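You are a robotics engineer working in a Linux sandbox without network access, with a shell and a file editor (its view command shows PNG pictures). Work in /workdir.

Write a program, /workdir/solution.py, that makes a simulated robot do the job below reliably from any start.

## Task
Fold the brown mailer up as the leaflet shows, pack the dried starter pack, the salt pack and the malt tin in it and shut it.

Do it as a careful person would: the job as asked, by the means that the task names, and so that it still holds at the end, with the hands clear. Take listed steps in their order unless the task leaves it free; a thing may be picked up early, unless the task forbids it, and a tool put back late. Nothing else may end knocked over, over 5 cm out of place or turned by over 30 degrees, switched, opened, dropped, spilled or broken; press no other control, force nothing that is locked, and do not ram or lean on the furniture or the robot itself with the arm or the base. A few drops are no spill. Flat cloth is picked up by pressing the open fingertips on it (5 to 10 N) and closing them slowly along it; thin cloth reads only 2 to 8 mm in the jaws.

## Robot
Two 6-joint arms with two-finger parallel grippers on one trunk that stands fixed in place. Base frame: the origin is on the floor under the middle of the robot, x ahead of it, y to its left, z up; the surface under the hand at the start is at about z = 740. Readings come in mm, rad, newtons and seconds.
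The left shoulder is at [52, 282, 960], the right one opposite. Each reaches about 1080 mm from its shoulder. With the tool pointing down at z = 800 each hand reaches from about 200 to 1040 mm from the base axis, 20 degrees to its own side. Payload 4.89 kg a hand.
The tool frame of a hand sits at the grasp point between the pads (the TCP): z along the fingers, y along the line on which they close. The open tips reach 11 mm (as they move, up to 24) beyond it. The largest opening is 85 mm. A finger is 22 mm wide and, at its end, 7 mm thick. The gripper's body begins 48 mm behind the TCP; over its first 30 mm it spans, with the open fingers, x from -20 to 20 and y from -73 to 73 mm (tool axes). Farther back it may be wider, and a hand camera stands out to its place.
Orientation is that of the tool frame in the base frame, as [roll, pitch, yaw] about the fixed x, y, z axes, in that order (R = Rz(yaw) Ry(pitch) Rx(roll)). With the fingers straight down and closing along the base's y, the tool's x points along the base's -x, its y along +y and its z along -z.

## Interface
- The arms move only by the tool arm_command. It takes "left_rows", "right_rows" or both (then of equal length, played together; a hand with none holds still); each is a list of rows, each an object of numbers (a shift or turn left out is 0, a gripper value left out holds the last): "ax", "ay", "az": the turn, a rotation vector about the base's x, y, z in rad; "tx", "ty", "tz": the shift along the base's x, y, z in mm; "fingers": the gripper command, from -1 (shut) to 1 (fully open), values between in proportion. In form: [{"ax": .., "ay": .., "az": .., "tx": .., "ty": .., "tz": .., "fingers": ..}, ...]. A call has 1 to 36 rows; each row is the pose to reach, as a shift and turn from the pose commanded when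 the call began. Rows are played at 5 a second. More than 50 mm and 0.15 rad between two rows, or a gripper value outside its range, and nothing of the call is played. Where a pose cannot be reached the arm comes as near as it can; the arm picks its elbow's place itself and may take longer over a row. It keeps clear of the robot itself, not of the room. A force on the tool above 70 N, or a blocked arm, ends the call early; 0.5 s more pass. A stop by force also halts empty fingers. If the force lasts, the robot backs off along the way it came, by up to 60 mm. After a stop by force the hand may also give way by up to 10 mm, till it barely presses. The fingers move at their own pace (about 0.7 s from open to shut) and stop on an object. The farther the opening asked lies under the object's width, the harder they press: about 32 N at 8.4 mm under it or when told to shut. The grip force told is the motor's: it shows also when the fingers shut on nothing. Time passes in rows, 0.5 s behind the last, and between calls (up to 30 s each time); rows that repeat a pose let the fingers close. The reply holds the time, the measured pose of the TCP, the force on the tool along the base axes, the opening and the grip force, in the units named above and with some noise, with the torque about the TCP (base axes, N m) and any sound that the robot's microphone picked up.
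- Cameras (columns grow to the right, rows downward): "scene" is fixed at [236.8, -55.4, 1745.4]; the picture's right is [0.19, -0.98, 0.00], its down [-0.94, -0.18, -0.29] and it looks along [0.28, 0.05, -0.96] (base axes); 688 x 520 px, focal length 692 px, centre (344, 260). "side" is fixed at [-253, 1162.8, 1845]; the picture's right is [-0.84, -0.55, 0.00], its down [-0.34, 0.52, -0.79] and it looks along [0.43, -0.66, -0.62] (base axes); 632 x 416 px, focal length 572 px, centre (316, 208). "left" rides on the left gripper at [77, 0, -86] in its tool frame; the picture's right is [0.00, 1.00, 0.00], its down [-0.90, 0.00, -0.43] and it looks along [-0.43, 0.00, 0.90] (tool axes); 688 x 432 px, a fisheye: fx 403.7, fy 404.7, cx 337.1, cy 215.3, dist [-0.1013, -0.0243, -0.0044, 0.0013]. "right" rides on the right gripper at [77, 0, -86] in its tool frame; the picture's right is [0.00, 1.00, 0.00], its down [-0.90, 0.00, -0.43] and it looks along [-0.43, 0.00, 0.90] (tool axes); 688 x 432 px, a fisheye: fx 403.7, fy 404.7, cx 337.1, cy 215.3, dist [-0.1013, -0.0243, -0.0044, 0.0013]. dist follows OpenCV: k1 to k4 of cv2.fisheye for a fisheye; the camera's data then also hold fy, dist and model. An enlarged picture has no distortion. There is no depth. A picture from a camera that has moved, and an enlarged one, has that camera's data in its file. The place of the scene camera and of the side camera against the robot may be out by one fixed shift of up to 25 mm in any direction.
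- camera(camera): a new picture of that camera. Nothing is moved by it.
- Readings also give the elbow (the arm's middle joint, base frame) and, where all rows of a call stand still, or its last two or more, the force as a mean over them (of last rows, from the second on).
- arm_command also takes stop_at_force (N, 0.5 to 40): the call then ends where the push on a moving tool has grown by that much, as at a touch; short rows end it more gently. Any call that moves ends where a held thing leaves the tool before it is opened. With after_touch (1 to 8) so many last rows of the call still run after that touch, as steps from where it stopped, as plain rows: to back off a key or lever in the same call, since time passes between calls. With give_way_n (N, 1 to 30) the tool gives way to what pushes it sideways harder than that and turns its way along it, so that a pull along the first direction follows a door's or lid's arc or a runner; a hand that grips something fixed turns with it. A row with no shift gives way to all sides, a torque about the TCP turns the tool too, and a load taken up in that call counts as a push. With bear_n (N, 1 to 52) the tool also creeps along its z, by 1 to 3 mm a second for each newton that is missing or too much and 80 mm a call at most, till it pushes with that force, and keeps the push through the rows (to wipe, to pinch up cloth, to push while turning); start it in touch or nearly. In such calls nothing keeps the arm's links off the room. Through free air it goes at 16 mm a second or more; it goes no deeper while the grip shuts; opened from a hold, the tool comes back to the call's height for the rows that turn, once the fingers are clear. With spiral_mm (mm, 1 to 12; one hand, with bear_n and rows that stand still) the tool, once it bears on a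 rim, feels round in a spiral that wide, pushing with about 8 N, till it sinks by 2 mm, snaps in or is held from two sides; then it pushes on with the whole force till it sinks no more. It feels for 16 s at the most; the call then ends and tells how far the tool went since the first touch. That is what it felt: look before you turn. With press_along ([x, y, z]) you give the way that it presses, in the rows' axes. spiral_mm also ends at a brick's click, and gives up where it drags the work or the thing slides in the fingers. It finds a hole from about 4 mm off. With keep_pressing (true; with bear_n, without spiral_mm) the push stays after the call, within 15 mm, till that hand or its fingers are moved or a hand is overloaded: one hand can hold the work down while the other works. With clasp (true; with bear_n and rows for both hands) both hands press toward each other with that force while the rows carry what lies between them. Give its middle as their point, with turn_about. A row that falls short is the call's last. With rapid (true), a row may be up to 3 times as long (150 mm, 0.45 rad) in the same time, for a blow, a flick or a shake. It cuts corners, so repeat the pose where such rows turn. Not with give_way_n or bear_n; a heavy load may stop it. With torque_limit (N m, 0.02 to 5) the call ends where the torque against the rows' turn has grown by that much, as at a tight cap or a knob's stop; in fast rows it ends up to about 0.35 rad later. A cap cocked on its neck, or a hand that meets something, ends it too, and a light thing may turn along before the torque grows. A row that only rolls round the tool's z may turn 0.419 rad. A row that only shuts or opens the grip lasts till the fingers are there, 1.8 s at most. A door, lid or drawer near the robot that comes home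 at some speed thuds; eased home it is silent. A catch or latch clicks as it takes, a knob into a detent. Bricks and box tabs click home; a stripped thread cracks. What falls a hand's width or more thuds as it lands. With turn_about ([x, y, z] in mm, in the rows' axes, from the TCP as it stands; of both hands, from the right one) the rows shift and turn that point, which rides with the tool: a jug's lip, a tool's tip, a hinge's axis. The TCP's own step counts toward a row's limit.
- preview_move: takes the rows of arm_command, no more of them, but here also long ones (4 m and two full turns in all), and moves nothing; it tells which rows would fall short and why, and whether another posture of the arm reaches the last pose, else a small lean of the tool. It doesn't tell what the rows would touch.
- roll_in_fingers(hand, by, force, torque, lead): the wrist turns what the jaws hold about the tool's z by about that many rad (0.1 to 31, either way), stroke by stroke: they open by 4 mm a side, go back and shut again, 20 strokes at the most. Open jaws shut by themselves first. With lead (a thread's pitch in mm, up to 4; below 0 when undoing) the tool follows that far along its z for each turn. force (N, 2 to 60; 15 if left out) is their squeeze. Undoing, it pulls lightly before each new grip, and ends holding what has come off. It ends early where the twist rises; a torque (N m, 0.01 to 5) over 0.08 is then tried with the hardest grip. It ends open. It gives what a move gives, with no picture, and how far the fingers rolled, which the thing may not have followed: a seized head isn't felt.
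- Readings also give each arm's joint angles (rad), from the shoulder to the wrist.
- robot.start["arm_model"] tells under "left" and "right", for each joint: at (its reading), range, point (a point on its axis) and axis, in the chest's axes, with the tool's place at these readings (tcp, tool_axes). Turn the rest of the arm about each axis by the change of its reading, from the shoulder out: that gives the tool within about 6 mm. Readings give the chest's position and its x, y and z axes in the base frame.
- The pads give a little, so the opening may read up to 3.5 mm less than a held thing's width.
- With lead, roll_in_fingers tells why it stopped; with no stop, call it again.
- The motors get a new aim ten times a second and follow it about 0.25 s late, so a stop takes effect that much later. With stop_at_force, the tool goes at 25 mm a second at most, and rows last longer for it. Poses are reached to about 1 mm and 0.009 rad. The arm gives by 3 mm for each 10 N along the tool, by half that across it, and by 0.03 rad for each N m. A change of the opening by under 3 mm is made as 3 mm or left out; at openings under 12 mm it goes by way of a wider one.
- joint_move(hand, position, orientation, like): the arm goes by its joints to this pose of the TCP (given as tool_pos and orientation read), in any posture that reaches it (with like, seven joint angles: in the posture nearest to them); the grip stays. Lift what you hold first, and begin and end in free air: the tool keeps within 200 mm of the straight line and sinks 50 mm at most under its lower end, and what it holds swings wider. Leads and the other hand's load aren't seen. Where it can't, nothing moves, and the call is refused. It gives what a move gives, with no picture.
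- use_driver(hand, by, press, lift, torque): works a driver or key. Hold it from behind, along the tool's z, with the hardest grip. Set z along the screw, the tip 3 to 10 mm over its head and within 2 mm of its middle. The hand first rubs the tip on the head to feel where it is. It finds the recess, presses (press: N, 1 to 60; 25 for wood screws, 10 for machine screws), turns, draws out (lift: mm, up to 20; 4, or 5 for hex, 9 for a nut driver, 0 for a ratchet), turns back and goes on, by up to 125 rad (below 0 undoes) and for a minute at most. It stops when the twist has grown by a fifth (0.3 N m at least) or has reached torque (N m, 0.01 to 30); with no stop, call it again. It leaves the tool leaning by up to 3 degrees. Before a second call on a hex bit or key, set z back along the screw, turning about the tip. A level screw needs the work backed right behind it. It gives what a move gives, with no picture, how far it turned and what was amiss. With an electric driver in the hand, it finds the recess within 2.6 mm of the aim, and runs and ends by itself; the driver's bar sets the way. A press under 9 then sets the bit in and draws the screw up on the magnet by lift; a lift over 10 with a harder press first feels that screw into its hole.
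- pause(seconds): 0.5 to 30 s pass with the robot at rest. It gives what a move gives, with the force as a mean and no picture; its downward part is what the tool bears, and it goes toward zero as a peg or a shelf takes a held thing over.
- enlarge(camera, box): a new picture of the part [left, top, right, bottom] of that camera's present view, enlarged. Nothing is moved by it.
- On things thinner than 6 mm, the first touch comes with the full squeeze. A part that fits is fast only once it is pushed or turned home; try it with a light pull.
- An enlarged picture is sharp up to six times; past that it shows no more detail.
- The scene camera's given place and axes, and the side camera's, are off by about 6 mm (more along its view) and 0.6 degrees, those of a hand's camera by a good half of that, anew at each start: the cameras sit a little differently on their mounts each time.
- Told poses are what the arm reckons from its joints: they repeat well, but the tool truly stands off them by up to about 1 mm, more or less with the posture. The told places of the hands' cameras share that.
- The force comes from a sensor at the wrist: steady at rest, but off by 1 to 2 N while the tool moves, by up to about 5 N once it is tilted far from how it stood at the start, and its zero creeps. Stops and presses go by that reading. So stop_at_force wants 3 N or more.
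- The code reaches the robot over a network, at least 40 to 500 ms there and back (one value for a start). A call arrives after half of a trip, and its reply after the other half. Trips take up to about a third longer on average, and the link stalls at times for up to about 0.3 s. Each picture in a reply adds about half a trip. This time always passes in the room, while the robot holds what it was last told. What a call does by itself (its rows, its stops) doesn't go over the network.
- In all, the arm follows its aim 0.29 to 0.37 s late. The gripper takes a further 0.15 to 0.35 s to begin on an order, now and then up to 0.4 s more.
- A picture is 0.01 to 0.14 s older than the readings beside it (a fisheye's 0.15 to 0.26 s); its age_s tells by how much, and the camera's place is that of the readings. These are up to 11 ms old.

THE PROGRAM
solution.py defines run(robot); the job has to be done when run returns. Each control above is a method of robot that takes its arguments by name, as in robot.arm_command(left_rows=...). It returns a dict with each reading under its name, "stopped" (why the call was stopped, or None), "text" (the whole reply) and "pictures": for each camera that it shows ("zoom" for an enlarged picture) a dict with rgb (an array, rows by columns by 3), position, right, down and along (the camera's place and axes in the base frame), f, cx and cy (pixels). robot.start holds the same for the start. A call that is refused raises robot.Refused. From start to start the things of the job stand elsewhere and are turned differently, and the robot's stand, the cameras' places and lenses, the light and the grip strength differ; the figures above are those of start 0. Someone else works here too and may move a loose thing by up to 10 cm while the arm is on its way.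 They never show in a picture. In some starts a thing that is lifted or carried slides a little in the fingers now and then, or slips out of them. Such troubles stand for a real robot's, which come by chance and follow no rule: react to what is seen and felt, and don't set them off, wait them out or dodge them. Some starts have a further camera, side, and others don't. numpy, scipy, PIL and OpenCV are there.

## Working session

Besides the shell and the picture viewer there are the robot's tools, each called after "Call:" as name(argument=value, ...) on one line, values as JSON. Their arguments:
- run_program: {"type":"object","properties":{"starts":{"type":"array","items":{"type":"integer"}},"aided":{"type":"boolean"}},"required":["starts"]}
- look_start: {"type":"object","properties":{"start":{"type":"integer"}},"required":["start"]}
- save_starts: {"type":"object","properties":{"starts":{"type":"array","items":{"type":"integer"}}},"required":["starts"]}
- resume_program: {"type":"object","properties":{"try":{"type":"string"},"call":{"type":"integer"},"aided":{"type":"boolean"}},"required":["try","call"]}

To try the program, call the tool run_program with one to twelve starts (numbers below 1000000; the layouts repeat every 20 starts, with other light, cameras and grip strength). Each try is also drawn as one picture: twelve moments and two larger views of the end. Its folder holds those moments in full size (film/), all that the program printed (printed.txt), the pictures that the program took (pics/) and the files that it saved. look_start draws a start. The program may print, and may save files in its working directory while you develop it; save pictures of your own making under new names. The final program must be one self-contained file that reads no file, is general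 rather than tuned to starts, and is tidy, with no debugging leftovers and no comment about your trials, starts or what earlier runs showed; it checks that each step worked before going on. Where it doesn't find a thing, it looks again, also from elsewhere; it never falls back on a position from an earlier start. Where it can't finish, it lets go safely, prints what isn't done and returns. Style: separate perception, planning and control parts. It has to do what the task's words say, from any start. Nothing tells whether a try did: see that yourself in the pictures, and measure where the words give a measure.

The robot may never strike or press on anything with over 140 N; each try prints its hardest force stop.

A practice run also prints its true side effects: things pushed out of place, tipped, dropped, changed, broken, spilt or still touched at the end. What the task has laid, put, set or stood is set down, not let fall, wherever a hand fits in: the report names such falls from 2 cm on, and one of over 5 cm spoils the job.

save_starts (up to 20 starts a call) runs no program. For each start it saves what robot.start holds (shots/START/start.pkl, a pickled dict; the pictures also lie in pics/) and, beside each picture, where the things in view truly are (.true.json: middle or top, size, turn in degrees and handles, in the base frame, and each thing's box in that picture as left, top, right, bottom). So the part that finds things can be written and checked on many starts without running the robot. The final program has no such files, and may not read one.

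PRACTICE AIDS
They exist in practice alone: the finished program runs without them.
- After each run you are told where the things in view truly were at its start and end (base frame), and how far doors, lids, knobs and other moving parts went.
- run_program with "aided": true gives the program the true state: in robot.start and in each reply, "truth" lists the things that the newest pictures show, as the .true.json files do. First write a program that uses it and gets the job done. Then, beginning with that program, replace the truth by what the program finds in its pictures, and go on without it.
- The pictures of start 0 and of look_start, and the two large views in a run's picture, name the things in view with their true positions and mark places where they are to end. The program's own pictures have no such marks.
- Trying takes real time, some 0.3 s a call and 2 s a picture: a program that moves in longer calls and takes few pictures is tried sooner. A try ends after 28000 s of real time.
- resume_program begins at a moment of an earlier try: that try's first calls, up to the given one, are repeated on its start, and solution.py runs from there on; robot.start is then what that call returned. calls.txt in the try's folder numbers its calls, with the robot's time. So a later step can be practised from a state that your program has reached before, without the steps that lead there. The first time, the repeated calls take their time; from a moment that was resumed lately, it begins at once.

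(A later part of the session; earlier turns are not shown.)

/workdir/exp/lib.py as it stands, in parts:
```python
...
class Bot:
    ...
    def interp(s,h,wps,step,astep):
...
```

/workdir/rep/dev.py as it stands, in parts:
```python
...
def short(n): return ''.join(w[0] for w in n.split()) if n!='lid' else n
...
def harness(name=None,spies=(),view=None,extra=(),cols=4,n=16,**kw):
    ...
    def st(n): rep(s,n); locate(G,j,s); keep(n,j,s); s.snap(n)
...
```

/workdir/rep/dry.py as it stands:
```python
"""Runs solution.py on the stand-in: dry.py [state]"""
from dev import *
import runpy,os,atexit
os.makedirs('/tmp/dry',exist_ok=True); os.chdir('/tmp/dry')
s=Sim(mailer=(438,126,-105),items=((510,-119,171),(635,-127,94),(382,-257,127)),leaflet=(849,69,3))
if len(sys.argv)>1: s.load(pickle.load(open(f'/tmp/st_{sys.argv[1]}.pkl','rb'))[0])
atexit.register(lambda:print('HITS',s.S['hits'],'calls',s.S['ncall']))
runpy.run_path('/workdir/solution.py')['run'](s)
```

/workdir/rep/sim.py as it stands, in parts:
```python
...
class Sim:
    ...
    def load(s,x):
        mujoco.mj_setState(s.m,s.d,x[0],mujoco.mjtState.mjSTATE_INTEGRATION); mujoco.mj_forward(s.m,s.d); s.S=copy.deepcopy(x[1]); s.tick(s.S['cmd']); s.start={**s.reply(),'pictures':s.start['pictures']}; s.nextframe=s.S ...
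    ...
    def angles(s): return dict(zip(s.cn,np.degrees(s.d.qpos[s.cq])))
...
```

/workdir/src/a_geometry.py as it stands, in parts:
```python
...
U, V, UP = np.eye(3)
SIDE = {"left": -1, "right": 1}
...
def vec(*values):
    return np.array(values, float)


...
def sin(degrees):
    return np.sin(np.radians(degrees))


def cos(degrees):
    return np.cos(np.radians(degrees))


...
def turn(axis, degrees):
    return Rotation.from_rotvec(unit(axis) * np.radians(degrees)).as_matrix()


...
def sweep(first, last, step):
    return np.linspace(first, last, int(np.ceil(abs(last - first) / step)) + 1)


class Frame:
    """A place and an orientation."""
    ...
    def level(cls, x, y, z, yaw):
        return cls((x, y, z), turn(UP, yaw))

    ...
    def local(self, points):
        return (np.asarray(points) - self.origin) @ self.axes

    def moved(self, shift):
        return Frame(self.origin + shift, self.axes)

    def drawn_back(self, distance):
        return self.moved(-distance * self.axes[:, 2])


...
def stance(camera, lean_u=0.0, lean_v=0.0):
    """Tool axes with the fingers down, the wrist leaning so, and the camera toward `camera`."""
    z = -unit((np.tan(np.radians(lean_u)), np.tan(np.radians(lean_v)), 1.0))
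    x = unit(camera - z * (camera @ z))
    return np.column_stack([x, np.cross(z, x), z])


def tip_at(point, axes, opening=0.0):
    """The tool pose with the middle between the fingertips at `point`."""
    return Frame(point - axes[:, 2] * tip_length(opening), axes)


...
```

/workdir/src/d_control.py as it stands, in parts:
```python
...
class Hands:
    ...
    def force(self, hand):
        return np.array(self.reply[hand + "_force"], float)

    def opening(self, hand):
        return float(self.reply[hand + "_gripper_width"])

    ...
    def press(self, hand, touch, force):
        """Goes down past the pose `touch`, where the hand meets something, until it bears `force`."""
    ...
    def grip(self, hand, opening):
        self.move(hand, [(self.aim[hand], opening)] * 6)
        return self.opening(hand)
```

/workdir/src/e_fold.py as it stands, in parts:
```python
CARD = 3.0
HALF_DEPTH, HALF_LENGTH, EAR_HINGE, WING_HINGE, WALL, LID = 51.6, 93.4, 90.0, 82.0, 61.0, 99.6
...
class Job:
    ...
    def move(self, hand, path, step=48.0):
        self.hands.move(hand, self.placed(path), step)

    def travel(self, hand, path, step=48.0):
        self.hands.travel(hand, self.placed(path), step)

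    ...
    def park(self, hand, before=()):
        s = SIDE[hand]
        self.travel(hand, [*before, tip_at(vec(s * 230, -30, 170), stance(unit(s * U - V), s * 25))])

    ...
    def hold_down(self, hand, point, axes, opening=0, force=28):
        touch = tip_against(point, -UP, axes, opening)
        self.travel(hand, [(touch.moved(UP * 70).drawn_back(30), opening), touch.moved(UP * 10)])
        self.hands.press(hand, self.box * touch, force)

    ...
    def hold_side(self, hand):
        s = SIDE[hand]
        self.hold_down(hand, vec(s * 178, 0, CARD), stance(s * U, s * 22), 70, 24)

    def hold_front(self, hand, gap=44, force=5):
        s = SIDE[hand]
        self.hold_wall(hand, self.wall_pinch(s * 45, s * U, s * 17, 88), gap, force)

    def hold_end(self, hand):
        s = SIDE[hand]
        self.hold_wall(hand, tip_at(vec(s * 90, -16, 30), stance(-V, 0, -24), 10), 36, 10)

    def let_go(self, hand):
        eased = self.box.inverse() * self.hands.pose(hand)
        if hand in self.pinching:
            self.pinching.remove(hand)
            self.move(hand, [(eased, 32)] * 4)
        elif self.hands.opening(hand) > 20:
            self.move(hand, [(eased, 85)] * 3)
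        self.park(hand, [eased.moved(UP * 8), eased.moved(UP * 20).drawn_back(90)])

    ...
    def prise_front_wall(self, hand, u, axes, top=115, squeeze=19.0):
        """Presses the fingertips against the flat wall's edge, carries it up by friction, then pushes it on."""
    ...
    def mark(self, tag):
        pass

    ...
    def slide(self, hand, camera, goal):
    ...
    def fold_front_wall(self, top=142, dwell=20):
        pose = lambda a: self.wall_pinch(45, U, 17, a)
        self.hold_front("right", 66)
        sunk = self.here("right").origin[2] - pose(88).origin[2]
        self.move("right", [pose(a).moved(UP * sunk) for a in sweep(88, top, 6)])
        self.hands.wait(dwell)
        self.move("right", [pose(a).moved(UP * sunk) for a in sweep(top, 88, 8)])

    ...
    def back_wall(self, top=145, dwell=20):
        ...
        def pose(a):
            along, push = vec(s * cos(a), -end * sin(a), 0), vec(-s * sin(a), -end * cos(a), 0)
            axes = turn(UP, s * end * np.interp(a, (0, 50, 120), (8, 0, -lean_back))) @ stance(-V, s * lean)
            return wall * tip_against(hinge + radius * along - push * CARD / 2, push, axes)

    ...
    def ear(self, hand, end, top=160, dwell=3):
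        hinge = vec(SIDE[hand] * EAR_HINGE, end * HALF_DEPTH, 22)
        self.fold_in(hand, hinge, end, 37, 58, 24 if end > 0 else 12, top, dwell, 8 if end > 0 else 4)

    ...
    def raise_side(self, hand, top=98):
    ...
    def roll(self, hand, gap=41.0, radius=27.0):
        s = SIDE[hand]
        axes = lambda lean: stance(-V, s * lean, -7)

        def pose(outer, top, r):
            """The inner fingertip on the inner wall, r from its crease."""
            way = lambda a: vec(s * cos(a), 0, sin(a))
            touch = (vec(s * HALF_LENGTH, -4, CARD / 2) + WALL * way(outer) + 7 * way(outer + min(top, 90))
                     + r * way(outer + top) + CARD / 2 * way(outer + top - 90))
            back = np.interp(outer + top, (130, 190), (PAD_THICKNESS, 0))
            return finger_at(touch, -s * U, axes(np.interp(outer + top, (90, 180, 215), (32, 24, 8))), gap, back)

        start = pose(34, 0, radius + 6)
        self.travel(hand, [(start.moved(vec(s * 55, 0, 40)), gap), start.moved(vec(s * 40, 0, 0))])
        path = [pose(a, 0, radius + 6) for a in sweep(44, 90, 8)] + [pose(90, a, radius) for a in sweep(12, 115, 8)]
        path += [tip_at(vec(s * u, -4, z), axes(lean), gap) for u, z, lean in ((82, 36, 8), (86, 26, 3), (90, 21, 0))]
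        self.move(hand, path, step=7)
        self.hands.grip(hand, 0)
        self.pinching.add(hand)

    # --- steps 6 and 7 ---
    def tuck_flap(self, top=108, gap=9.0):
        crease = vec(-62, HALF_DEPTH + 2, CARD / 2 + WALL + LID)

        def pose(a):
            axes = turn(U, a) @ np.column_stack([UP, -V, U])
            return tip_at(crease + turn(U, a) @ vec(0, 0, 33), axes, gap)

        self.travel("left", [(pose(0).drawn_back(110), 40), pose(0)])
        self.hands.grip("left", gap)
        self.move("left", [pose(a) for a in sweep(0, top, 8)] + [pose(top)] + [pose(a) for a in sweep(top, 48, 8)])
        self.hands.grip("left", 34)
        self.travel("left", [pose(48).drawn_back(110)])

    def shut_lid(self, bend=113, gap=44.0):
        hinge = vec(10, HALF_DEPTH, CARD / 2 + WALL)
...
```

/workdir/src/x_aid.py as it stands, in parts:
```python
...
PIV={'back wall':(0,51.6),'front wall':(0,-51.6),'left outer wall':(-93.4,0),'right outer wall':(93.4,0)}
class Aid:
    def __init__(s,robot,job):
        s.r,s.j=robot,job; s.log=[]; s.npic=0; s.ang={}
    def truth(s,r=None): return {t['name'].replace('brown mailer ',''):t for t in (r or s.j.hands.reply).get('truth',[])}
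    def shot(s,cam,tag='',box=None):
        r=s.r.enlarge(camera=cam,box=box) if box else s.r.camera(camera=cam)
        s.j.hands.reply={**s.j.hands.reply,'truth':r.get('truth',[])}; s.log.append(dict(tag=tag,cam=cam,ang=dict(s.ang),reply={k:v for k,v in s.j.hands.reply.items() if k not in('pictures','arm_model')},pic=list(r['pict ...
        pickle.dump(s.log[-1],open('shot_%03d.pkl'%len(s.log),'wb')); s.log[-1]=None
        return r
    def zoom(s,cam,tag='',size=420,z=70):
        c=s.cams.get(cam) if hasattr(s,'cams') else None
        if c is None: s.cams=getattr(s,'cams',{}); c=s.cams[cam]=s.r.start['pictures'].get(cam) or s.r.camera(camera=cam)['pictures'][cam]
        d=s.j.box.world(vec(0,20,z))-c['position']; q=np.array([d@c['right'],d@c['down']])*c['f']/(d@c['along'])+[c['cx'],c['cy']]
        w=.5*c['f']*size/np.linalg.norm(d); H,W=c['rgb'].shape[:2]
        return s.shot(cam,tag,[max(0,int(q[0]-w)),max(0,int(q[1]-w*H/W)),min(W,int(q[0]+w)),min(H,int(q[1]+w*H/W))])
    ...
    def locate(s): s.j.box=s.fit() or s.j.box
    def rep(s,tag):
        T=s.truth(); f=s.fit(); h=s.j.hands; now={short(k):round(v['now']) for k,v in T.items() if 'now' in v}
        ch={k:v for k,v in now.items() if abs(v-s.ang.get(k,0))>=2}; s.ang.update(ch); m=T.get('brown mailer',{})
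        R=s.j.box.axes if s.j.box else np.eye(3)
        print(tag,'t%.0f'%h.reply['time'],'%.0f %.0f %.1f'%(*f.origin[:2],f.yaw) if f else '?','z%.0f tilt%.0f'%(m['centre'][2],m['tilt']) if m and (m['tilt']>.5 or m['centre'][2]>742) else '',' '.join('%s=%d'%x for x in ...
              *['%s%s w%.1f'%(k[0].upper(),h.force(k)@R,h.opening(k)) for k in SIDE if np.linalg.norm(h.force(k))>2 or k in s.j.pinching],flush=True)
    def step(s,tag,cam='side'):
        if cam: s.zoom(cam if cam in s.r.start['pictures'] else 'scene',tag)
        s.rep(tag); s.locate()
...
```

View /workdir/view/a.png

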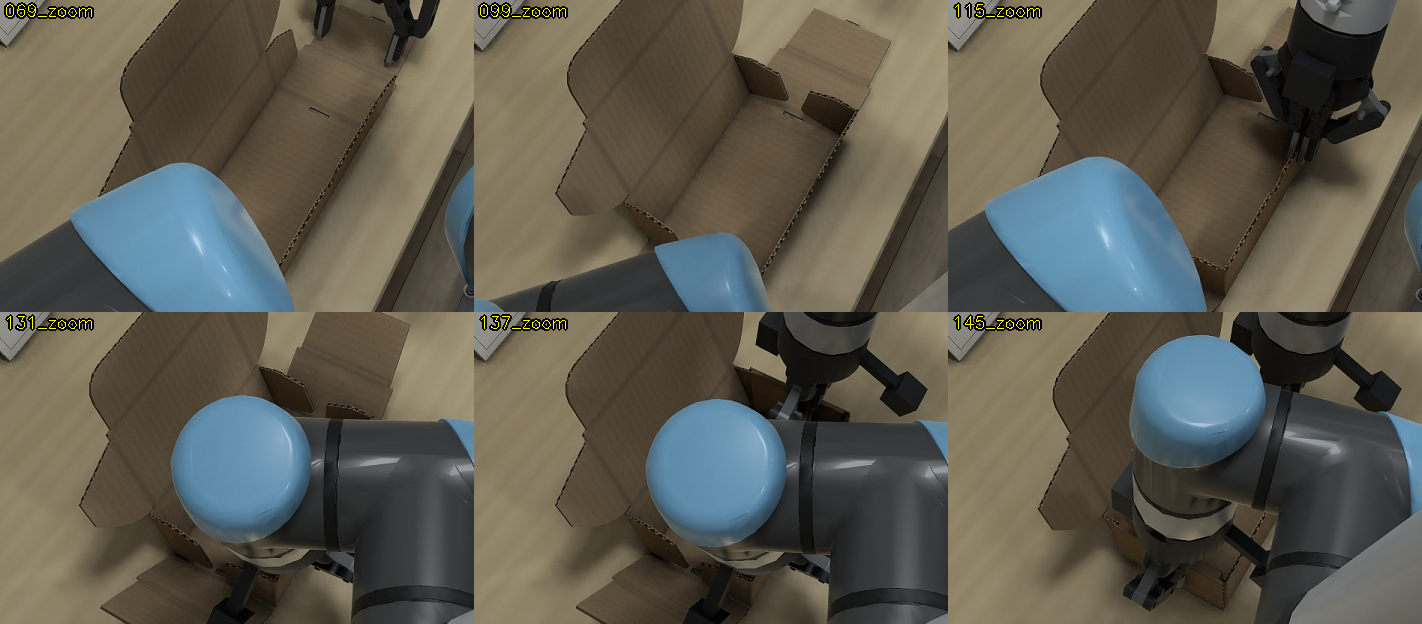

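```bash
cd /workdir; python3 - <<'E'
p='src/e_fold.py'; s=open(p).read()
s=s.replace('''        self.move(hand, path, step=7)
        self.hands.grip(hand, 0)
        self.pinching.add(hand)
''','''        self.move(hand, path, step=7)
        self.pinching.add(hand)
        self.mark('rolled')
        self.seat(hand)

    def seat(self, hand, lean=-34, force=24):
        """Presses the top of the doubled wall down with the palm, then squeezes its tab into the slot."""
        s = SIDE[hand]
        axes = stance(-V, 0, lean)
        palm = Frame(vec(s * 90, -36, WALL + CARD) - axes @ vec(19, 0, -48), axes)
        self.hands.grip(hand, 16)
        self.mark('narrow')
        self.move(hand, [palm.moved(UP * 9)], step=10)
        self.mark('tilted')
        self.hands.press(hand, self.box * palm, force)
        self.mark('pressed')
        self.hands.grip(hand, 0)
        self.mark('squeezed')
''')
open(p,'w').write(s)
p='src/x_aid.py'; s=open(p).read()
s=s.replace("h.force(k)@R,h.opening(k))","h.force(k)@R,h.opening(k))+('@%s'%s.j.box.local(h.pose(k).origin) if s.where and s.j.box else '')").replace("class Aid:\n","class Aid:\n    where=False\n")
open(p,'w').write(s)
E
cat > exp/e6.py <<'E'
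def trial(robot,j,a,v):
    a.shot('left'); a.locate(); a.rep('start'); j.pinching={'left'}; a.where=True; a.shot('right')
    j.roll('right'); a.step('rroll')
    j.let_go('left'); j.roll('left'); a.step('lroll')
    j.let_go('left'); a.step('l'); j.let_go('right'); a.step('walls'); a.zoom('scene','walls',300)
E
cat > /tmp/t3.py <<'E'
from dev import *
harness(None,mailer=(438,126,-105),items=((510,-119,171),(635,-127,94),(382,-257,127)),leaflet=(849,69,3))
j.park('right'); j.hold_down('left',vec(0,20,3),stance(V-1.3*U,-24,20),0,42)
j.prise_front_wall('right',28,stance(-V,0,3)); st('prised'); j.let_go('left')
j.slide('right',U,Frame.level(405,280,740,-90)); st('slid')
j.fold_front_wall(); st('front'); j.back_wall(); st('back')
j.ear('left',1); j.ear('left',-1); j.park('left'); st('lears')
j.hold_side('left'); j.let_go('right')
j.ear('right',1); j.ear('right',-1); j.park('right'); st('ears')
j.hold_front('right'); j.let_go('left'); j.raise_side('left'); st('lside')
j.let_go('right'); j.hold_front('left'); j.raise_side('right'); st('rside')
E
./r /tmp/t3.py | tail -1 | cut -c1-200; ./mk exp/e6.py; ./r rep/dry.py rside 2>&1 | cut -c1-250
```

```text
rside t=234 [427.8 275.6 741.5] -90.9 0.0 {'fw': 88, 'bw': 76, 'lid': 5, 'lbe': 85, 'lfe': 85, 'low': 46, 'rbe': 85, 'rfe': 85, 'row': 46} F [0.1 0.1 1.4] [0. 0. 0.] max 5 
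start t234 428 276 -90.9  fw=88 bw=76 lid=5 lbe=85 lfe=85 low=46 rbe=85 rfe=85 row=46
  rolled t246 428 276 -90.8  rbe=89 rfe=89 row=89 rwt=58 riw=102 L[-0.   0.1  0.4] w2.6@[-51.8 -53.6  57.9] R[-1.8 -0.1  2.7] w41.2@[89.6 -6.8 44.2]
  narrow t248 428 274 -91.2 z742 tilt1 bw=79 riw=115 L[3.7 0.6 1.8] w2.6@[-51.1 -53.5  58.2] R[-3.8 -0.4 -0. ] w16.4@[89.2 -6.8 43.3]
  tilted t249 429 275 -90.4 z742 tilt1  L[2.7 2.6 1.4] w2.6@[-51.3 -53.1  58.1] R[-3.  -2.6 -0.2] w16.3@[89.4  6.  43.9]
  pressed t250 428 275 -90.7  bw=81 rwt=71 riw=104 L[ 2.   1.6 -0.2] w2.6@[-51.4 -53.3  57.6] R[-2.6 -2.5 21.7] w16.2@[89.5  6.4 34.3]
  squeezed t252 428 276 -90.6  bw=84 rwt=78 L[-1.1  0.9 -0.4] w2.6@[-52.  -53.5  57.7] R[ 1.6 -0.8 20. ] w8.7@[90.3  6.9 33.8]
rroll t252 428 276 -90.6   L[-1.1  0.9 -0.4] w2.6@[-52.  -53.5  57.7] R[ 1.6 -0.8 20. ] w8.7@[90.3  6.9 33.8]
    > t253.8 sound: a click
  rolled t268 429 276 -90.7  bw=87 lbe=89 lfe=89 low=89 lwt=93 liw=66 rwt=91 riw=90 L[ 1.4 -0.1  2. ] w41.2@[-89.7  -6.8  43.9] R[ 0.2  0.2 15.4] w8.9@[90.4  6.5 32.5]
  narrow t270 429 277 -90.8  lwt=90 liw=84 L[ 2.2  0.2 -0.8] w16.2@[-89.5  -6.7  43.1] R[-1.8  0.2 15.5] w8.9@[90.   6.5 32.5]
  tilted t271 429 277 -91.2  liw=86 L[ 2.1 -0.7 -0.4] w16.2@[-89.6   6.4  43.7] R[-1.7  0.9 15.5] w8.9@[90.   6.6 32.5]
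  pressed t273 429 277 -91.2  liw=84 L[ 1.3 -1.4 21.8] w16.2@[-89.7   7.2  32.2] R[-1.7  0.6 15.6] w8.9@[90.   6.6 32.5]
    > t275.3 sound: a click
  squeezed t275 430 276 -91.2  liw=90 L[-3.9 -1.  21.4] w8.8@[-90.8   7.3  32.1] R[-0.1  0.8 15.6] w8.9@[90.3  6.6 32.5]
lroll t275 430 276 -91.2   L[-3.9 -1.  21.4] w8.8@[-90.8   7.3  32.1] R[-0.1  0.8 15.6] w8.9@[90.3  6.6 32.5]
l t280 429 276 -90.8   R[-0.7  0.2 15.5] w8.9@[90.5  6.1 32.5]
walls t284 429 276 -90.9  rwt=85 riw=95
HITS {('right palm', 'right wall top'): 249.7, ('left palm', 'left wall top'): 271.8, ('left', 'IK', (np.int64(-30), np.int64(30), np.int64(150), np.int64(210), np.int64(90), np.int64(-30))): 277.0, ('left', 'IK', (np.int64(-30), np.int64(0), np.int6
```

```bash
cd /workdir; python3 - <<'E'
p='src/e_fold.py'; s=open(p).read()
s=s.replace("eased.moved(UP * 20).drawn_back(90)])","eased.moved(UP * 85)])")
s=s.replace('''        self.hands.press(hand, self.box * palm, force)
        self.mark('pressed')
''','''        at = self.hands.press(hand, self.box * palm, 14)
        self.mark('pressed')
        for _ in range(2):
            at = at.moved(-UP * 3)
            self.hands.move(hand, [at])
            self.mark('pressed')
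''')
open(p,'w').write(s)
E
./mk exp/e6.py; ./r rep/dry.py rside 2>&1 | cut -c1-250 | tail -4
```

```text
lroll t279 429 276 -91.1   L[-4.6 -0.5 29.3] w8.8@[-90.9   6.3  31.5] R[ 0.   0.4 25.1] w8.9@[90.1  5.8 31.8]
l t283 428 276 -90.7   R[-0.8  0.1 25.1] w8.9@[90.5  5.4 31.8]
walls t287 429 276 -90.8  lwt=90 rwt=85 riw=95
HITS {('right palm', 'right wall top'): 249.7, ('left palm', 'left wall top'): 273.5} calls 101
```

Call:
resume_program(try="016_start15", call=103, aided=true)

```text
start 15: the program ran to its end; ended at 363 s after 38 calls; force stops 0; side effects: parcel right side is still touched; parcel right inner is still touched; picture: runs/017_start15/film.png
truly, at the start (base frame, mm): brown mailer middle [438.0, 126.0, 741.0], turned -105.0 degrees; dried starter pack middle [510.0, -119.0, 748.0], turned 171.0 degrees; brown mailer inside top [442.0, 125.0, 743.0], turned -105.0 degrees; salt pack middle [635.0, -127.0, 748.0], turned 94.0 degrees; malt tin middle [382.0, -257.0, 748.0], turned 127.0 degrees; lid disc middle [590.0, -360.0, 750.0], turned -90.0 degrees; raisin jar middle [525.0, -490.0, 799.0], turned -90.0 degrees; jar seal middle [495.0, -350.0, 745.0], turned -90.0 degrees; stoneware weight middle [405.0, -360.0, 752.0], turned -90.0 degrees; leaflet middle [804.0, -490.0, 873.0], turned -90.0 degrees; brown mailer left lid wing middle [622.0, 183.0, 741.0], turned to 0.0 degrees (shut 90.0, open 0.0); bored bung middle [405.0, -445.0, 749.0], turned -90.0 degrees; brown mailer lid middle [595.0, 83.0, 741.0], turned to -0.0 degrees (shut 90.0, open 0.0); brown mailer left back ear middle [546.0, 213.0, 741.0], turned to 0.0 degrees (shut 90.0, open 0.0); brown mailer back wall middle [517.0, 104.0, 741.0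], turned to -0.0 degrees (shut 90.0, open 0.0); brown mailer tuck flap middle [669.0, 62.0, 741.0], turned to -0.0 degrees (shut 90.0, open 0.0)
truly, at the end (base frame, mm): brown mailer middle [317.0, 66.0, 879.0], turned -26.0 degrees; dried starter pack middle [510.0, -119.0, 748.0], turned 171.0 degrees; brown mailer inside top [319.0, 70.0, 878.0], turned -26.0 degrees; salt pack middle [635.0, -127.0, 748.0], turned 94.0 degrees; malt tin middle [382.0, -257.0, 748.0], turned 127.0 degrees; brown mailer right outer wall middle [406.0, 42.0, 916.0], turned to 88.1 degrees (shut 90.0, open 0.0); brown mailer right inner wall middle [389.0, 56.0, 922.0], turned to 103.3 degrees (shut 90.0, open 0.0); brown mailer right front ear middle [389.0, 21.0, 933.0], turned to 89.1 degrees (shut 90.0, open 0.0); brown mailer right wall top middle [409.0, 60.0, 943.0], turned to 45.7 degrees (shut 90.0, open 0.0); brown mailer right back ear middle [417.0, 69.0, 899.0], turned to 89.0 degrees (shut 90.0, open 0.0); brown mailer front wall middle [298.0, 43.0, 933.0], turned to 84.5 degrees (shut 90.0, open 0.0); brown mailer right lid wing middle [455.0, 131.0, 945.0], turned to 0.7 degrees (shut 90.0, open 0.0); brown mailer back wall middle [345.0, 123.0, 873.0], turned to 80.5 degrees (shut 90.0, open 0.0); brown mailer lid middle [362.0, 175.0, 932.0], turned to 0.2 degrees (shut 90.0, open 0.0); brown mailer left front ear middle [227.0, 98.0, 910.0], turned to 88.0 degrees (shut 90.0, open 0.0); brown mailer left back ear middle [254.0, 147.0, 876.0], turned to 86.4 degrees (shut 90.0, open 0.0)
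truly, parts that move: brown mailer left lid wing turns from 90 (shut) to 0 (open) degrees: 0 at the start, 0 to 0.1 on the way, 0.1 at the end; brown mailer lid turns from 90 (shut) to 0 (open) degrees: -0 at the start, -0 to 13 on the way, 0.2 at the end; brown mailer left back ear turns from 90 (shut) to 0 (open) degrees: 0 at the start, -1.1 to 151.8 on the way, 86.4 at the end; brown mailer back wall turns from 90 (shut) to 0 (open) degrees: -0 at the start, -0.1 to 80.7 on the way, 80.5 at the end; brown mailer tuck flap turns from 90 (shut) to 0 (open) degrees: -0 at the start, -0 to 1.7 on the way, 1.7 at the end; brown mailer right inner wall turns from 90 (shut) to 0 (open) degrees: -0 at the start, -0 to 123.7 on the way, 103.3 at the end; brown mailer right wall top turns from 90 (shut) to 0 (open) degrees: -0 at the start, -0.6 to 65.8 on the way, 45.7 at the end; brown mailer right outer wall turns from 90 (shut) to 0 (open) degrees: -0 at the start, -0 to 90.4 on the way, 88.1 at the end
start t289 420 280 -90.8  lfe=88 fw=88 low=44 lbe=87 bw=72 rfe=89 L[-0.5 -0.9  6.6] w2.8
  rolled t303 420 281 -90.9  riw=100 row=90 rwt=54 rbe=92 L[-1.5 -0.7  7.7] w2.8@[-51.4 -53.9  58.4] R[-4.5 -0.9  6.6] w42.3@[87.9 -6.2 46.7]
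  narrow t306 419 278 -91.2  riw=114 rwt=51 rbe=89 L[8.  0.9 7.4] w3.1@[-48.9 -54.2  58.2] R[-6.4 -1.8  2.7] w20.4@[87.7 -7.3 45. ]
  tilted t308 428 281 -87.2  riw=116 fw=85 L[11.1 10.7  2.8] w4.5@[-48.7 -51.4  58.2] R[-12.  -12.9   5.9] w19.3@[85.4  2.  47. ]
  pressed t313 426 280 -88.8  riw=122 rwt=45 L[8.7 9.7 0.2] w3.6@[-49.6 -51.8  58.1] R[-11.1  -8.2  18. ] w21.6@[84.5  4.9 34.5]
  pressed t314 426 280 -88.8  rwt=43 L[8.7 8.3 1.7] w3.6@[-49.6 -51.8  58.1] R[ -9.8 -10.4  21.9] w22.4@[84.   4.9 34.7]
  pressed t315 426 280 -88.8  bw=74 L[8.6 9.1 0. ] w3.6@[-49.7 -51.9  58.1] R[ -9.9 -10.7  27.7] w22.4@[84.   4.9 34.6]
  squeezed t317 426 280 -88.8  rwt=45 L[8.4 9.  0.3] w3.6@[-49.8 -51.8  58. ] R[-8.3 -8.6 28.1] w20.4@[84.9  4.9 34. ]
rroll t317 426 280 -88.8   L[8.4 9.  0.3] w3.6@[-49.8 -51.8  58. ] R[-8.3 -8.6 28.1] w20.4@[84.9  4.9 34. ]
  rolled t336 430 281 -88.8  riw=120 low=89 liw=87 lwt=72 rwt=59 lbe=89 L[ 0.9 -0.4  2.4] w41.2@[-90.3  -7.1  44. ] R[ 1.6 -3.4 26.2] w10.1@[89.   0.2 31.8]
  narrow t339 430 281 -89.0 z742 tilt1 liw=105 lwt=69 L[ 2.1 -0.2  0.7] w16.8@[-89.9  -6.9  43.5] R[ 0.8 -1.5 27.8] w9.5@[88.9  0.1 31.7]
    > t340.4 left hand out of reach, approached as far as the arm can: row 3 (row 3: the arm would meet the robot's body; short by 3.0 mm and 0.087 rad)
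  tilted t340 431 281 -89.8 z742 tilt1 liw=110 lwt=65 rwt=61 L[ 2.5 -2.1  0.9] w16.5@[-90.9   0.5  44.3] R[ 0.7 -3.  25.7] w9.5@[89.   0.2 31.6]
  pressed t346 431 281 -89.8  riw=117 liw=114 lfe=90 lwt=62 L[ 1.5 -0.2 14.3] w16.8@[-91.    1.8  28.7] R[-0.4  9.9 24.7] w9.5@[88.8  0.5 31.4]
  pressed t347 431 281 -89.8  rwt=63 L[ 3.  -0.2 21.1] w17.1@[-89.8   1.7  28.3] R[-0.5  8.2 24.5] w9.5@[88.9  0.5 31.5]
  pressed t348 431 281 -89.8   L[ 5.1 -4.  33.6] w17.6@[-89.1   1.8  27.8] R[-2.6  0.7 20.5] w9.5@[88.9  0.5 31.4]
  squeezed t351 431 281 -90.0  riw=115 liw=117 rwt=65 L[-1.4  0.2 26.5] w9.5@[-91.    1.6  28.4] R[ 1.6 -0.5 25.5] w9.5@[88.9  0.3 31.3]
lroll t351 431 281 -90.0   L[-1.4  0.2 26.5] w9.5@[-91.    1.6  28.4] R[ 1.6 -0.5 25.5] w9.5@[88.9  0.3 31.3]
l t356 431 281 -90.0  bw=81 lwt=38 lfe=88 R[ 1.9 -1.4 25.1] w9.2@[89.6 -3.1 31.2]
walls t362 317 66 -26.8 z879 tilt34 row=88 riw=103 rwt=46 lbe=86
```

```bash
cd /workdir; cat > /tmp/t4.py <<'E'
from dev import *
harness('rside',mailer=(438,126,-105),items=((510,-119,171),(635,-127,94),(382,-257,127)),leaflet=(849,69,3),view=[((0,-600,30),(90,0,55),dict(fov=16,W=330,Hh=300))])
j.seat=lambda h:0
s.trace=(.5,'right',['right outer wall','right wall top','right inner wall','back wall','right back ear','right front ear'])
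import mujoco
T=s.tick
def tick(*a):
    T(*a)
    if abs(s.S['t']*2-round(s.S['t']*2))<.011 and s.angles()['right outer wall']>85:
        C={}
        for i,c in enumerate(s.d.contact):
            f=np.zeros(6); mujoco.mj_contactForce(s.m,s.d,i,f); k=(short(s.gname[c.geom1]),short(s.gname[c.geom2])); C[k]=C.get(k,0)+f[0]
        print('        ',{'%s-%s'%k:round(float(v),1) for k,v in C.items() if v>.5 and 'l'!=k[0][0] and 'l'!=k[1][0]})
s.tick=tick
j.roll('right')
E
./r /tmp/t4.py | tail -34 | cut -c1-160
```

```text
   234.4 [46, 0, 0, 76, 85, 85] F [0. 0. 0.] tilt 0.0
   234.9 [46, 0, 0, 76, 85, 85] F [ 0.  0. -0.] tilt 0.0
   235.4 [46, 0, 0, 76, 85, 85] F [ 0.  0. -0.] tilt 0.0
   235.9 [46, 0, 0, 76, 85, 85] F [ 0.  0. -0.] tilt 0.0
   236.4 [46, 0, 0, 76, 85, 85] F [ 0.  0. -0.] tilt 0.0
   236.9 [46, 0, 0, 76, 85, 85] F [0. 0. 0.] tilt 0.0
   237.4 [46, 0, 0, 76, 85, 85] F [0. 0. 0.] tilt 0.0
   237.9 [49, 0, 0, 76, 85, 85] F [0.1 0.  0.1] tilt 0.0
   238.4 [56, 1, 1, 76, 85, 86] F [ 0.2 -0.  -0. ] tilt 0.0
   238.9 [62, 2, 2, 76, 85, 87] F [ 0.3 -0.  -0.1] tilt 0.0
   239.4 [69, 2, 2, 76, 85, 88] F [ 0.3 -0.  -0.3] tilt 0.0
   239.9 [76, 3, 3, 76, 85, 88] F [ 0.4  0.  -0.4] tilt 0.1
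   240.4 [84, 3, 3, 75, 88, 89] F [ 0.7  0.1 -0.5] tilt 0.2
         {'t-b': 1.1, 'riw-rf': 0.8}
   240.9 [90, 5, 4, 76, 90, 90] F [1.  0.  0.9] tilt 0.0
         {'t-b': 2.4, 'riw-rf': 1.4}
   241.4 [90, 19, 8, 76, 92, 90] F [2. 0. 3.] tilt 0.0
         {'t-b': 3.9, 'row-rfe': 1.9, 'rp-riw': 3.1}
   241.9 [91, 40, 7, 76, 94, 90] F [2.6 0.1 1.5] tilt 0.0
         {'t-b': 2.2, 'row-rfe': 2.9, 'rwt-rbe': 0.7, 'rp-riw': 2.9}
   242.4 [91, 59, 8, 76, 98, 91] F [4.6 0.3 2. ] tilt 0.0
         {'t-b': 3.1, 'row-rfe': 5.1, 'rwt-rbe': 5.4, 'rp-riw': 4.0}
   242.9 [91, 67, 25, 76, 100, 90] F [3.9 0.  4. ] tilt 0.0
         {'t-b': 4.8, 'row-rfe': 3.4, 'rwt-rbe': 7.0, 'rp-riw': 3.8}
   243.4 [91, 66, 44, 77, 101, 90] F [2.4 0.  5.4] tilt 0.0
         {'t-b': 6.3, 'row-rfe': 2.4, 'rwt-rbe': 3.3, 'rbe-riw': 8.0, 'rp-riw': 4.2}
   243.9 [90, 62, 68, 77, 97, 90] F [ 0.4 -0.   5. ] tilt 0.0
         {'t-b': 5.6, 'rwt-rbe': 7.2, 'rbe-riw': 7.2, 'rp-riw': 3.4}
   244.4 [90, 62, 69, 77, 96, 90] F [ 0.2 -0.   4.3] tilt 0.0
         {'t-b': 5.3, 'rwt-rbe': 7.6, 'rbe-riw': 6.2, 'rp-riw': 3.2}
   244.9 [88, 61, 84, 77, 89, 89] F [-0.6  0.   4. ] tilt 0.0
         {'t-b': 4.8, 'rwt-rbe': 13.0, 'rbe-riw': 11.5, 'rp-riw': 2.9}
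   245.4 [89, 59, 100, 77, 89, 89] F [-1.5  0.   3.7] tilt 0.0
         {'t-b': 4.5, 'row-rbe': 1.0, 'rwt-rbe': 24.3, 'rbe-riw': 16.8, 'rp-riw': 2.8}
```

```bash
cd /workdir; cut -c1-150 runs/010_start15/printed.txt; cut -c1-150 runs/009_start15/printed.txt | tail -12; python3 - <<'E'
import pickle,glob
for r in ('016_start15','016_start35'):
  for f in sorted(glob.glob(f'/workdir/runs/{r}/shot_*.pkl')):
    d=pickle.load(open(f,'rb')); T={t['name'].replace('brown mailer ',''):t for t in d['reply']['truth']}
    print(d['tag'],round(d['reply']['time']),{''.join(w[0] for w in k.split()):v['now'] for k,v in T.items() if k in('front wall','back wall','lid','right back ear','right front ear')})
E
```

```text
zero F [-0.24  0.14  1.4 ] R 29.2 [-24.75 -87.69  67.8 ] {'fw': 76.2, 'lfe': -4.7, 'rfe': -4.7}
92 F [0.24 0.27 1.  ] R 29.3 [-24.63 -61.47  75.9 ] {'fw': 91.8, 'lfe': -4.7, 'rfe': -4.7}
110 F [ 0.28 -0.65  1.2 ] R 29.7 [-24.43 -45.99  73.1 ] {'fw': 109.7, 'lfe': -4.7, 'rfe': -4.7}
128 F [ 0.72 -1.15  1.2 ] R 29.6 [-24.47 -32.33  66.3 ] {'fw': 127.2, 'lfe': -4.7, 'rfe': -4.7}
143 F [ 0.37 -4.87  4.2 ] R 29.2 [-24.59 -23.36  58.4 ] {'fw': 140.8, 'lfe': -13.3, 'rfe': -13.3}
143 F [ 0.27 -4.48  4.1 ] R 29.3 [-24.71 -23.29  58.4 ] {'fw': 140.9, 'lfe': -13.4, 'rfe': -13.4}
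110 F [ 0.54 -0.48  1.  ] R 29.3 [-25.11 -46.17  73.2 ] {'fw': 109.5, 'lfe': -4.8, 'rfe': -4.8}
rel F [-0.96  0.88  0.2 ] R 29.2 [-24.72 -87.79  68.7 ] {'fw': 83.0, 'lfe': -4.8, 'rfe': -4.8}
rel F [-0.57  0.98  0.9 ] R 29.4 [-24.97 -87.65  68.6 ] {'fw': 83.0, 'lfe': -4.9, 'rfe': -4.9}
160 F [ -1.16 -11.91  16.2 ] R 26.5 [-24.22 -16.64  48.4 ] {'fw': 154.1, 'lfe': -52.1, 'rfe': -52.1}
rel F [-0.96  0.88  0.7 ] R 29.0 [-24.46 -87.62  68.2 ] {'fw': 87.6, 'lfe': -27.6, 'rfe': -27.6}
60 F [0.51 2.73 1.6 ] R 28.7 [-69.6  -63.27  69.  ] {'bw': 1.1, 'lfe': -14.0, 'fw': 57.7}
rel F [-0.88  0.59  1.1 ] R 29.3 [-69.73 -29.14  73.7 ] {'lfe': -18.1, 'fw': 71.0}
30 F [-0.85  1.22  2.1 ] R 29.1 [-69.74 -82.05  51.4 ] {'lfe': -3.1, 'fw': 30.3}
rel F [-0.34  1.26  1.  ] R 29.2 [-69.32 -29.13  73.4 ] {'lfe': -9.5, 'fw': 58.3}
5 F [-0.48 -0.13  2.5 ] R 29.2 [-70.14 -88.67  30.4 ] {'fw': 5.0}
rel F [-0.45  0.5   0.8 ] R 28.9 [-69.86 -28.66  74.  ] {'lfe': -3.2, 'fw': 31.4}
rel F [-0.48  1.01 -0.3 ] [ -24.47 -138.56   71.7 ] [442.0, 126.0, 741.0] {'bw': 0.3, 'fw': 25.0, 'low': 0.6, 'row': 0.6}
70 F [ 0.39 -4.55  2.2 ] [-24.45 -84.92  70.7 ] [442.0, 126.0, 741.0] {'bw': 0.3, 'fw': 64.5, 'low': 0.6, 'row': 0.6}
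rel F [-0.09  1.11 -0.3 ] [ -24.35 -132.83   38.1 ] [442.0, 126.0, 741.0] {'bw': 0.3, 'fw': 31.7, 'low': 0.6, 'row': 0.6}
90 F [-0.08 -2.4   0.2 ] [-24.66 -64.07  75.3 ] [442.0, 126.0, 742.0] {'bw': 0.3, 'fw': 84.9, 'low': 0.6, 'row': 0.6}
rel F [-0.38  1.04  0.3 ] [ -24.6  -129.58   44.8 ] [442.0, 126.0, 741.0] {'bw': 0.3, 'fw': 43.1, 'low': 0.6, 'row': 0.6}
110 F [-0.68 -2.87  2.7 ] [-24.54 -46.74  73.7 ] [442.0, 126.0, 741.0] {'bw': 0.3, 'fw': 103.8, 'low': 0.6, 'row': 0.6}
rel F [0.19 0.46 0.4 ] [ -24.5  -122.62   54.4 ] [442.0, 126.0, 741.0] {'bw': 0.3, 'fw': 53.8, 'low': 0.6, 'row': 0.6}
130 F [ 0.67 -2.1   3.8 ] [-24.65 -31.25  65.4 ] [442.0, 126.0, 741.0] {'fw': 124.8, 'bw': 0.3, 'low': 0.6, 'row': 0.6}
rel F [-0.65  0.86  0.3 ] [ -24.63 -113.65   61.9 ] [442.0, 126.0, 741.0] {'bw': 0.3, 'fw': 65.7, 'low': 0.6, 'row': 0.6}
150 F [ 0.54 -4.72  9.5 ] [-24.41 -20.93  54.5 ] [442.0, 126.0, 741.0] {'fw': 143.1, 'bw': 0.3, 'lfe': -17.5, 'low': 0.2, 'rfe': -17.5, 'row': 0.2}
rel F [0.28 0.9  0.3 ] [ -24.66 -102.68   68.3 ] [442.0, 126.0, 741.0] {'bw': 0.3, 'fw': 76.2, 'lfe': -4.7, 'low': 0.2, 'row': 0.2, 'rfe': -4.7}
rel F [0.35 1.02 0.4 ] [ -24.69 -102.59   68.3 ] [442.0, 126.0, 741.0] {'bw': 0.3, 'fw': 76.2, 'lfe': -4.7, 'low': 0.2, 'row': 0.2, 'rfe': -4.7}
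 0 {'l': -0.0, 'bw': -0.0}
prised 35 {'bw': 0.0, 'fw': 57.9, 'rbe': 0.0, 'l': -0.0, 'rfe': 0.0}
slid 53 {'rfe': 0.0, 'bw': 0.2, 'fw': 58.0}
front 91 {'fw': 89.3, 'rfe': -1.0, 'bw': -0.0, 'rbe': 0.0}
back 157 {'rbe': -1.1, 'rfe': -0.8, 'bw': 79.7, 'fw': 84.7}
lears 186 {'rbe': -1.1, 'rfe': -0.7, 'bw': 71.9, 'fw': 77.5}
ears 224 {'fw': 77.7, 'bw': 72.4}
lside 255 {'rfe': 88.6, 'fw': 87.6, 'rbe': 87.3, 'bw': 72.3, 'l': 0.8}
rside 289 {'fw': 88.0, 'bw': 71.7, 'rfe': 88.7, 'l': 0.7}
rroll 305 {'rfe': 89.8, 'rbe': 89.9, 'fw': 87.7}
lroll 325 {'rfe': 89.8, 'rbe': 89.9, 'fw': 87.7}
walls 335 {'rfe': 88.6, 'fw': 79.1, 'rbe': 85.7, 'bw': 74.8, 'l': -0.8}
walls 335 {'rfe': 88.6, 'fw': 79.1, 'rbe': 85.7, 'bw': 74.8, 'l': -0.8}
 0 {'bw': -0.0, 'l': -0.0}
prised 29 {'bw': 0.0, 'fw': 57.2, 'rbe': 0.0, 'l': -0.0, 'rfe': 0.0}
slid 46 {'bw': 0.0, 'rfe': 0.0, 'fw': 57.2}
front 87 {'fw': 89.3, 'rfe': -1.4, 'bw': -0.0, 'rbe': 0.1}
back 129 {'rbe': -1.1, 'rfe': -1.0, 'bw': 77.3, 'fw': 80.3}
lears 172 {'rbe': -1.1, 'rfe': -0.9, 'bw': 72.8, 'fw': 76.0}
ears 223 {'bw': 72.9, 'fw': 76.4}
lside 250 {'rfe': 85.2, 'fw': 87.9, 'rbe': 84.1, 'bw': 71.4, 'l': 0.8}
rside 278 {'fw': 87.9, 'bw': 70.2, 'rfe': 85.3, 'l': 0.6}
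rroll 291 {'rfe': 89.8, 'rbe': 89.9, 'fw': 87.7, 'bw': 69.2}
lroll 309 {'rfe': 89.8, 'rbe': 89.9, 'fw': 87.7}
walls 317 {'rfe': 85.3, 'rbe': 84.8, 'fw': 78.8, 'bw': 63.8, 'l': -0.6}
walls 317 {'rfe': 85.1, 'rbe': 84.5, 'fw': 78.8, 'bw': 63.7, 'l': -0.1}
```

```bash
cd /workdir; python3 - <<'E'
p='src/e_fold.py'; s=open(p).read()
i=s.index("        self.mark('rolled')"); k=s.index('    # --- steps 6 and 7')
s=s[:i]+'''        self.mark('rolled')
        self.hands.grip(hand, 0)
        self.mark('squeezed')

'''+s[k:]
s=s.replace('''    def hold_end(self''','''    def hold_back(self, hand, slack=76.0):
        """Pinches the top of the lid and stands the back wall upright by it."""
        s = SIDE[hand]

        def pose(wall, lid):
            crease = vec(s * 45, HALF_DEPTH, CARD / 2) + WALL * vec(0, cos(wall), sin(wall))
            return Frame(crease, turn(U, wall + lid - 90)) * tip_at(vec(0, 0, 93), stance(s * U, s * 10), CARD)

        self.travel(hand, [(pose(slack, 1).drawn_back(100).moved(vec(0, -110, 0)), 80), pose(slack, 1).drawn_back(100), pose(slack, 1)])
        self.hands.grip(hand, 0)
        self.pinching.add(hand)
        self.move(hand, [pose(a, np.interp(a, (slack, 91), (1, 3))) for a in sweep(slack, 91, 4)])
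        self.hands.press(hand, self.hands.aim[hand], 5)

    def hold_end(self''')
open(p,'w').write(s)
E
cat > exp/e6.py <<'E'
def trial(robot,j,a,v):
    a.shot('left'); a.locate(); a.rep('start'); j.pinching={'left'}; a.where=True
    j.let_go('left'); j.hold_back('left'); a.step('held'); a.shot('right')
    j.roll('right'); a.step('rroll')
    j.hands.grip('right',24); a.rep('loose'); j.hands.grip('right',0); a.rep('tight')
    j.let_go('left'); j.roll('left'); a.step('lroll')
    j.hands.grip('left',24); a.rep('loose')
E
./mk exp/e6.py; ./r rep/dry.py rside 2>&1 | cut -c1-250
```

```text
start t234 428 276 -90.9  fw=88 bw=76 lid=5 lbe=85 lfe=85 low=46 rbe=85 rfe=85 row=46
held t246 424 276 -90.8  fw=81 bw=87 lid=8 L[-0.   0.3  5.1] w2.8@[-49.2  42.4 179.2]
  rolled t258 424 276 -91.0  fw=85 rbe=89 rfe=89 row=89 rwt=86 riw=74 L[-0.8  0.2  2.5] w2.8@[-49.3  46.1 178.4] R[-1.4 -0.   2. ] w41.2@[89.7 -6.8 43.9]
    > t259.6 sound: a click
  squeezed t260 423 276 -91.0 z743 tilt2 riw=96 L[-1.   0.4  2.2] w2.8@[-49.3  46.2 178.3] R[ 1.4  0.  -1.4] w9.0@[90.3 -6.7 42.9]
rroll t260 423 276 -91.0 z743 tilt2  L[-1.   0.4  2.2] w2.8@[-49.3  46.2 178.3] R[ 1.4  0.  -1.4] w9.0@[90.3 -6.7 42.9]
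loose t262 423 276 -90.8  riw=92 L[0.4 0.1 1.9] w2.8@[-49.   46.8 178.2] R[-0. -0.  0.] w24.0@[90.2 -5.7 43.3]
tight t263 423 276 -90.9  riw=94 L[-0.5  0.2  1.6] w2.8@[-49.2  46.8 178.1] R[ 0.8 -0.1 -0.1] w9.1@[90.4 -5.7 43.3]
  rolled t279 423 277 -90.8  fw=87 lid=6 lbe=89 lfe=89 low=89 lwt=91 liw=67 riw=96 L[1.6 0.1 1.4] w41.2@[-89.7  -6.7  43.7] R[-1.9 -0.1 -0.5] w9.0@[89.8 -5.7 43.2]
    > t281.0 sound: a click
  squeezed t281 423 276 -90.9 z743 tilt0 liw=91 riw=93 L[-1.7  0.  -0.6] w9.1@[-90.3  -6.7  43.1] R[ 1.7 -0.   0.1] w9.1@[90.5 -5.7 43.3]
lroll t281 423 276 -90.9 z743 tilt0  L[-1.7  0.  -0.6] w9.1@[-90.3  -6.7  43.1] R[ 1.7 -0.   0.1] w9.1@[90.5 -5.7 43.3]
loose t283 423 276 -90.8   L[0. 0. 0.] w24.0@[-90.   -6.7  43.3] R[-0.   0.  -0.4] w9.1@[90.2 -5.8 43.2]
HITS {} calls 95
```

Call:
resume_program(try="016_start15", call=103, aided=true)

```text
start 15: the program ran to its end; ended at 354 s after 26 calls; force stops 0; side effects: parcel right side is still touched; parcel right inner is still touched; picture: runs/018_start15/film.png
truly, at the start (base frame, mm): brown mailer middle [438.0, 126.0, 741.0], turned -105.0 degrees; dried starter pack middle [510.0, -119.0, 748.0], turned 171.0 degrees; brown mailer inside top [442.0, 125.0, 743.0], turned -105.0 degrees; salt pack middle [635.0, -127.0, 748.0], turned 94.0 degrees; malt tin middle [382.0, -257.0, 748.0], turned 127.0 degrees; lid disc middle [590.0, -360.0, 750.0], turned -90.0 degrees; raisin jar middle [525.0, -490.0, 799.0], turned -90.0 degrees; jar seal middle [495.0, -350.0, 745.0], turned -90.0 degrees; stoneware weight middle [405.0, -360.0, 752.0], turned -90.0 degrees; leaflet middle [804.0, -490.0, 873.0], turned -90.0 degrees; brown mailer left lid wing middle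 [622.0, 183.0, 741.0], turned to 0.0 degrees (shut 90.0, open 0.0); bored bung middle [405.0, -445.0, 749.0], turned -90.0 degrees; brown mailer lid middle [595.0, 83.0, 741.0], turned to -0.0 degrees (shut 90.0, open 0.0); brown mailer left back ear middle [546.0, 213.0, 741.0], turned to 0.0 degrees (shut 90.0, open 0.0); brown mailer back wall middle [517.0, 104.0, 741.0], turned to -0.0 degrees (shut 90.0, open 0.0); brown mailer tuck flap middle [669.0, 62.0, 741.0], turned to -0.0 degrees (shut 90.0, open 0.0)
truly, at the end (base frame, mm): brown mailer middle [419.0, 278.0, 741.0], turned -90.0 degrees; dried starter pack middle [510.0, -119.0, 748.0], turned 171.0 degrees; brown mailer inside top [423.0, 278.0, 743.0], turned -90.0 degrees; salt pack middle [635.0, -127.0, 748.0], turned 94.0 degrees; malt tin middle [382.0, -257.0, 748.0], turned 127.0 degrees; brown mailer left inner wall middle [420.0, 364.0, 775.0], turned to 108.8 degrees (shut 90.0, open 0.0); brown mailer right wall top middle [419.0, 187.0, 802.0], turned to 97.6 degrees (shut 90.0, open 0.0); brown mailer left outer wall middle [420.0, 371.0, 772.0], turned to 89.8 degrees (shut 90.0, open 0.0); brown mailer left wall top middle [420.0, 368.0, 804.0], turned to 69.7 degrees (shut 90.0, open 0.0); brown mailer right inner wall middle [419.0, 200.0, 774.0], turned to 63.4 degrees (shut 90.0, open 0.0); brown mailer left front ear middle [389.0, 368.0, 772.0], turned to 89.5 degrees (shut 90.0, open 0.0); brown mailer right outer wall middle [419.0, 184.0, 772.0], turned to 89.0 degrees (shut 90.0, open 0.0); brown mailer right front ear middle [388.0, 188.0, 772.0], turned to 89.3 degrees (shut 90.0, open 0.0); brown mailer left back ear middle [449.0, 368.0, 771.0], turned to 89.5 degrees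 (shut 90.0, open 0.0); brown mailer right back ear middle [448.0, 188.0, 771.0], turned to 89.4 degrees (shut 90.0, open 0.0); brown mailer right lid wing middle [471.0, 173.0, 853.0], turned to -1.4 degrees (shut 90.0, open 0.0)
truly, parts that move: brown mailer left lid wing turns from 90 (shut) to 0 (open) degrees: 0 at the start, 0 to 0.1 on the way, 0.1 at the end; brown mailer lid turns from 90 (shut) to 0 (open) degrees: -0 at the start, -0 to 4.9 on the way, 1.3 at the end; brown mailer left back ear turns from 90 (shut) to 0 (open) degrees: 0 at the start, 0 to 89.7 on the way, 89.5 at the end; brown mailer back wall turns from 90 (shut) to 0 (open) degrees: -0 at the start, -0 to 91 on the way, 89.8 at the end; brown mailer tuck flap turns from 90 (shut) to 0 (open) degrees: -0 at the start, -0.1 to 1.3 on the way, 0.8 at the end; brown mailer left front ear turns from 90 (shut) to 0 (open) degrees: 88.2 at the start, 88.2 to 89.7 on the way, 89.5 at the end; brown mailer front wall turns from 90 (shut) to 0 (open) degrees: 88 at the start, 85.1 to 88 on the way, 85.9 at the end; brown mailer left outer wall turns from 90 (shut) to 0 (open) degrees: 44.2 at the start, 44.2 to 90.2 on the way, 89.8 at the end
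start t289 420 280 -90.8  lfe=88 fw=88 low=44 lbe=87 bw=72 rfe=89 L[-0.5 -0.9  6.6] w2.8
held t307 419 280 -91.1  lid=3 bw=91 L[0.7 0.1 8.2] w2.8@[-49.2  41.9 179.5]
  rolled t322 419 277 -90.0  rwt=98 riw=63 row=89 rbe=89 rlw=-2 fw=86 L[11.  -1.1  8.7] w3.1@[-46.4  42.4 179.3] R[-15.    3.3   9.2] w47.6@[84.9 -5.7 49.6]
  squeezed t324 419 276 -90.0   L[13.5 -0.2  9.2] w3.1@[-45.8  42.3 179. ] R[-20.7   3.1  11. ] w42.8@[83.2 -5.8 51.2]
rroll t324 418 276 -89.8   L[13.5 -0.2  9.2] w3.1@[-45.8  42.3 179. ] R[-20.7   3.1  11. ] w42.8@[83.2 -5.8 51.2]
loose t329 418 277 -90.0   L[ 4.6 -0.4  9.2] w3.1@[-51.1  44.8 179.5] R[-3.1 -0.3 -0.5] w42.8@[77.8 -7.2 52.6]
tight t331 418 277 -90.0   L[ 4.7 -0.5  9.3] w3.1@[-51.2  44.8 179.5] R[-3.8 -0.4 -0.5] w42.8@[77.6 -7.2 52.6]
  rolled t348 419 277 -90.0  low=90 liw=58 lwt=99 lfe=90 lbe=90 L[ 0.6 -0.6  1.5] w41.2@[-90.2  -6.5  44. ] R[-1.6 -1.  -0.7] w42.8@[78.  -7.1 52.6]
  squeezed t351 419 278 -90.2  liw=111 lwt=69 L[-2.4  0.8  7.3] w9.2@[-91.7  -6.2  46.6] R[ 1.4 -1.5  6.7] w40.3@[78.2 -7.  55.1]
lroll t351 419 278 -90.2   L[-2.4  0.8  7.3] w9.2@[-91.7  -6.2  46.6] R[ 1.4 -1.5  6.7] w40.3@[78.2 -7.  55.1]
loose t354 419 278 -90.2  liw=109 L[0.  0.  0.5] w24.1@[-89.9  -7.9  46.7] R[ 1.7 -2.   8.1] w40.0@[79.9 -7.4 55.1]
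```

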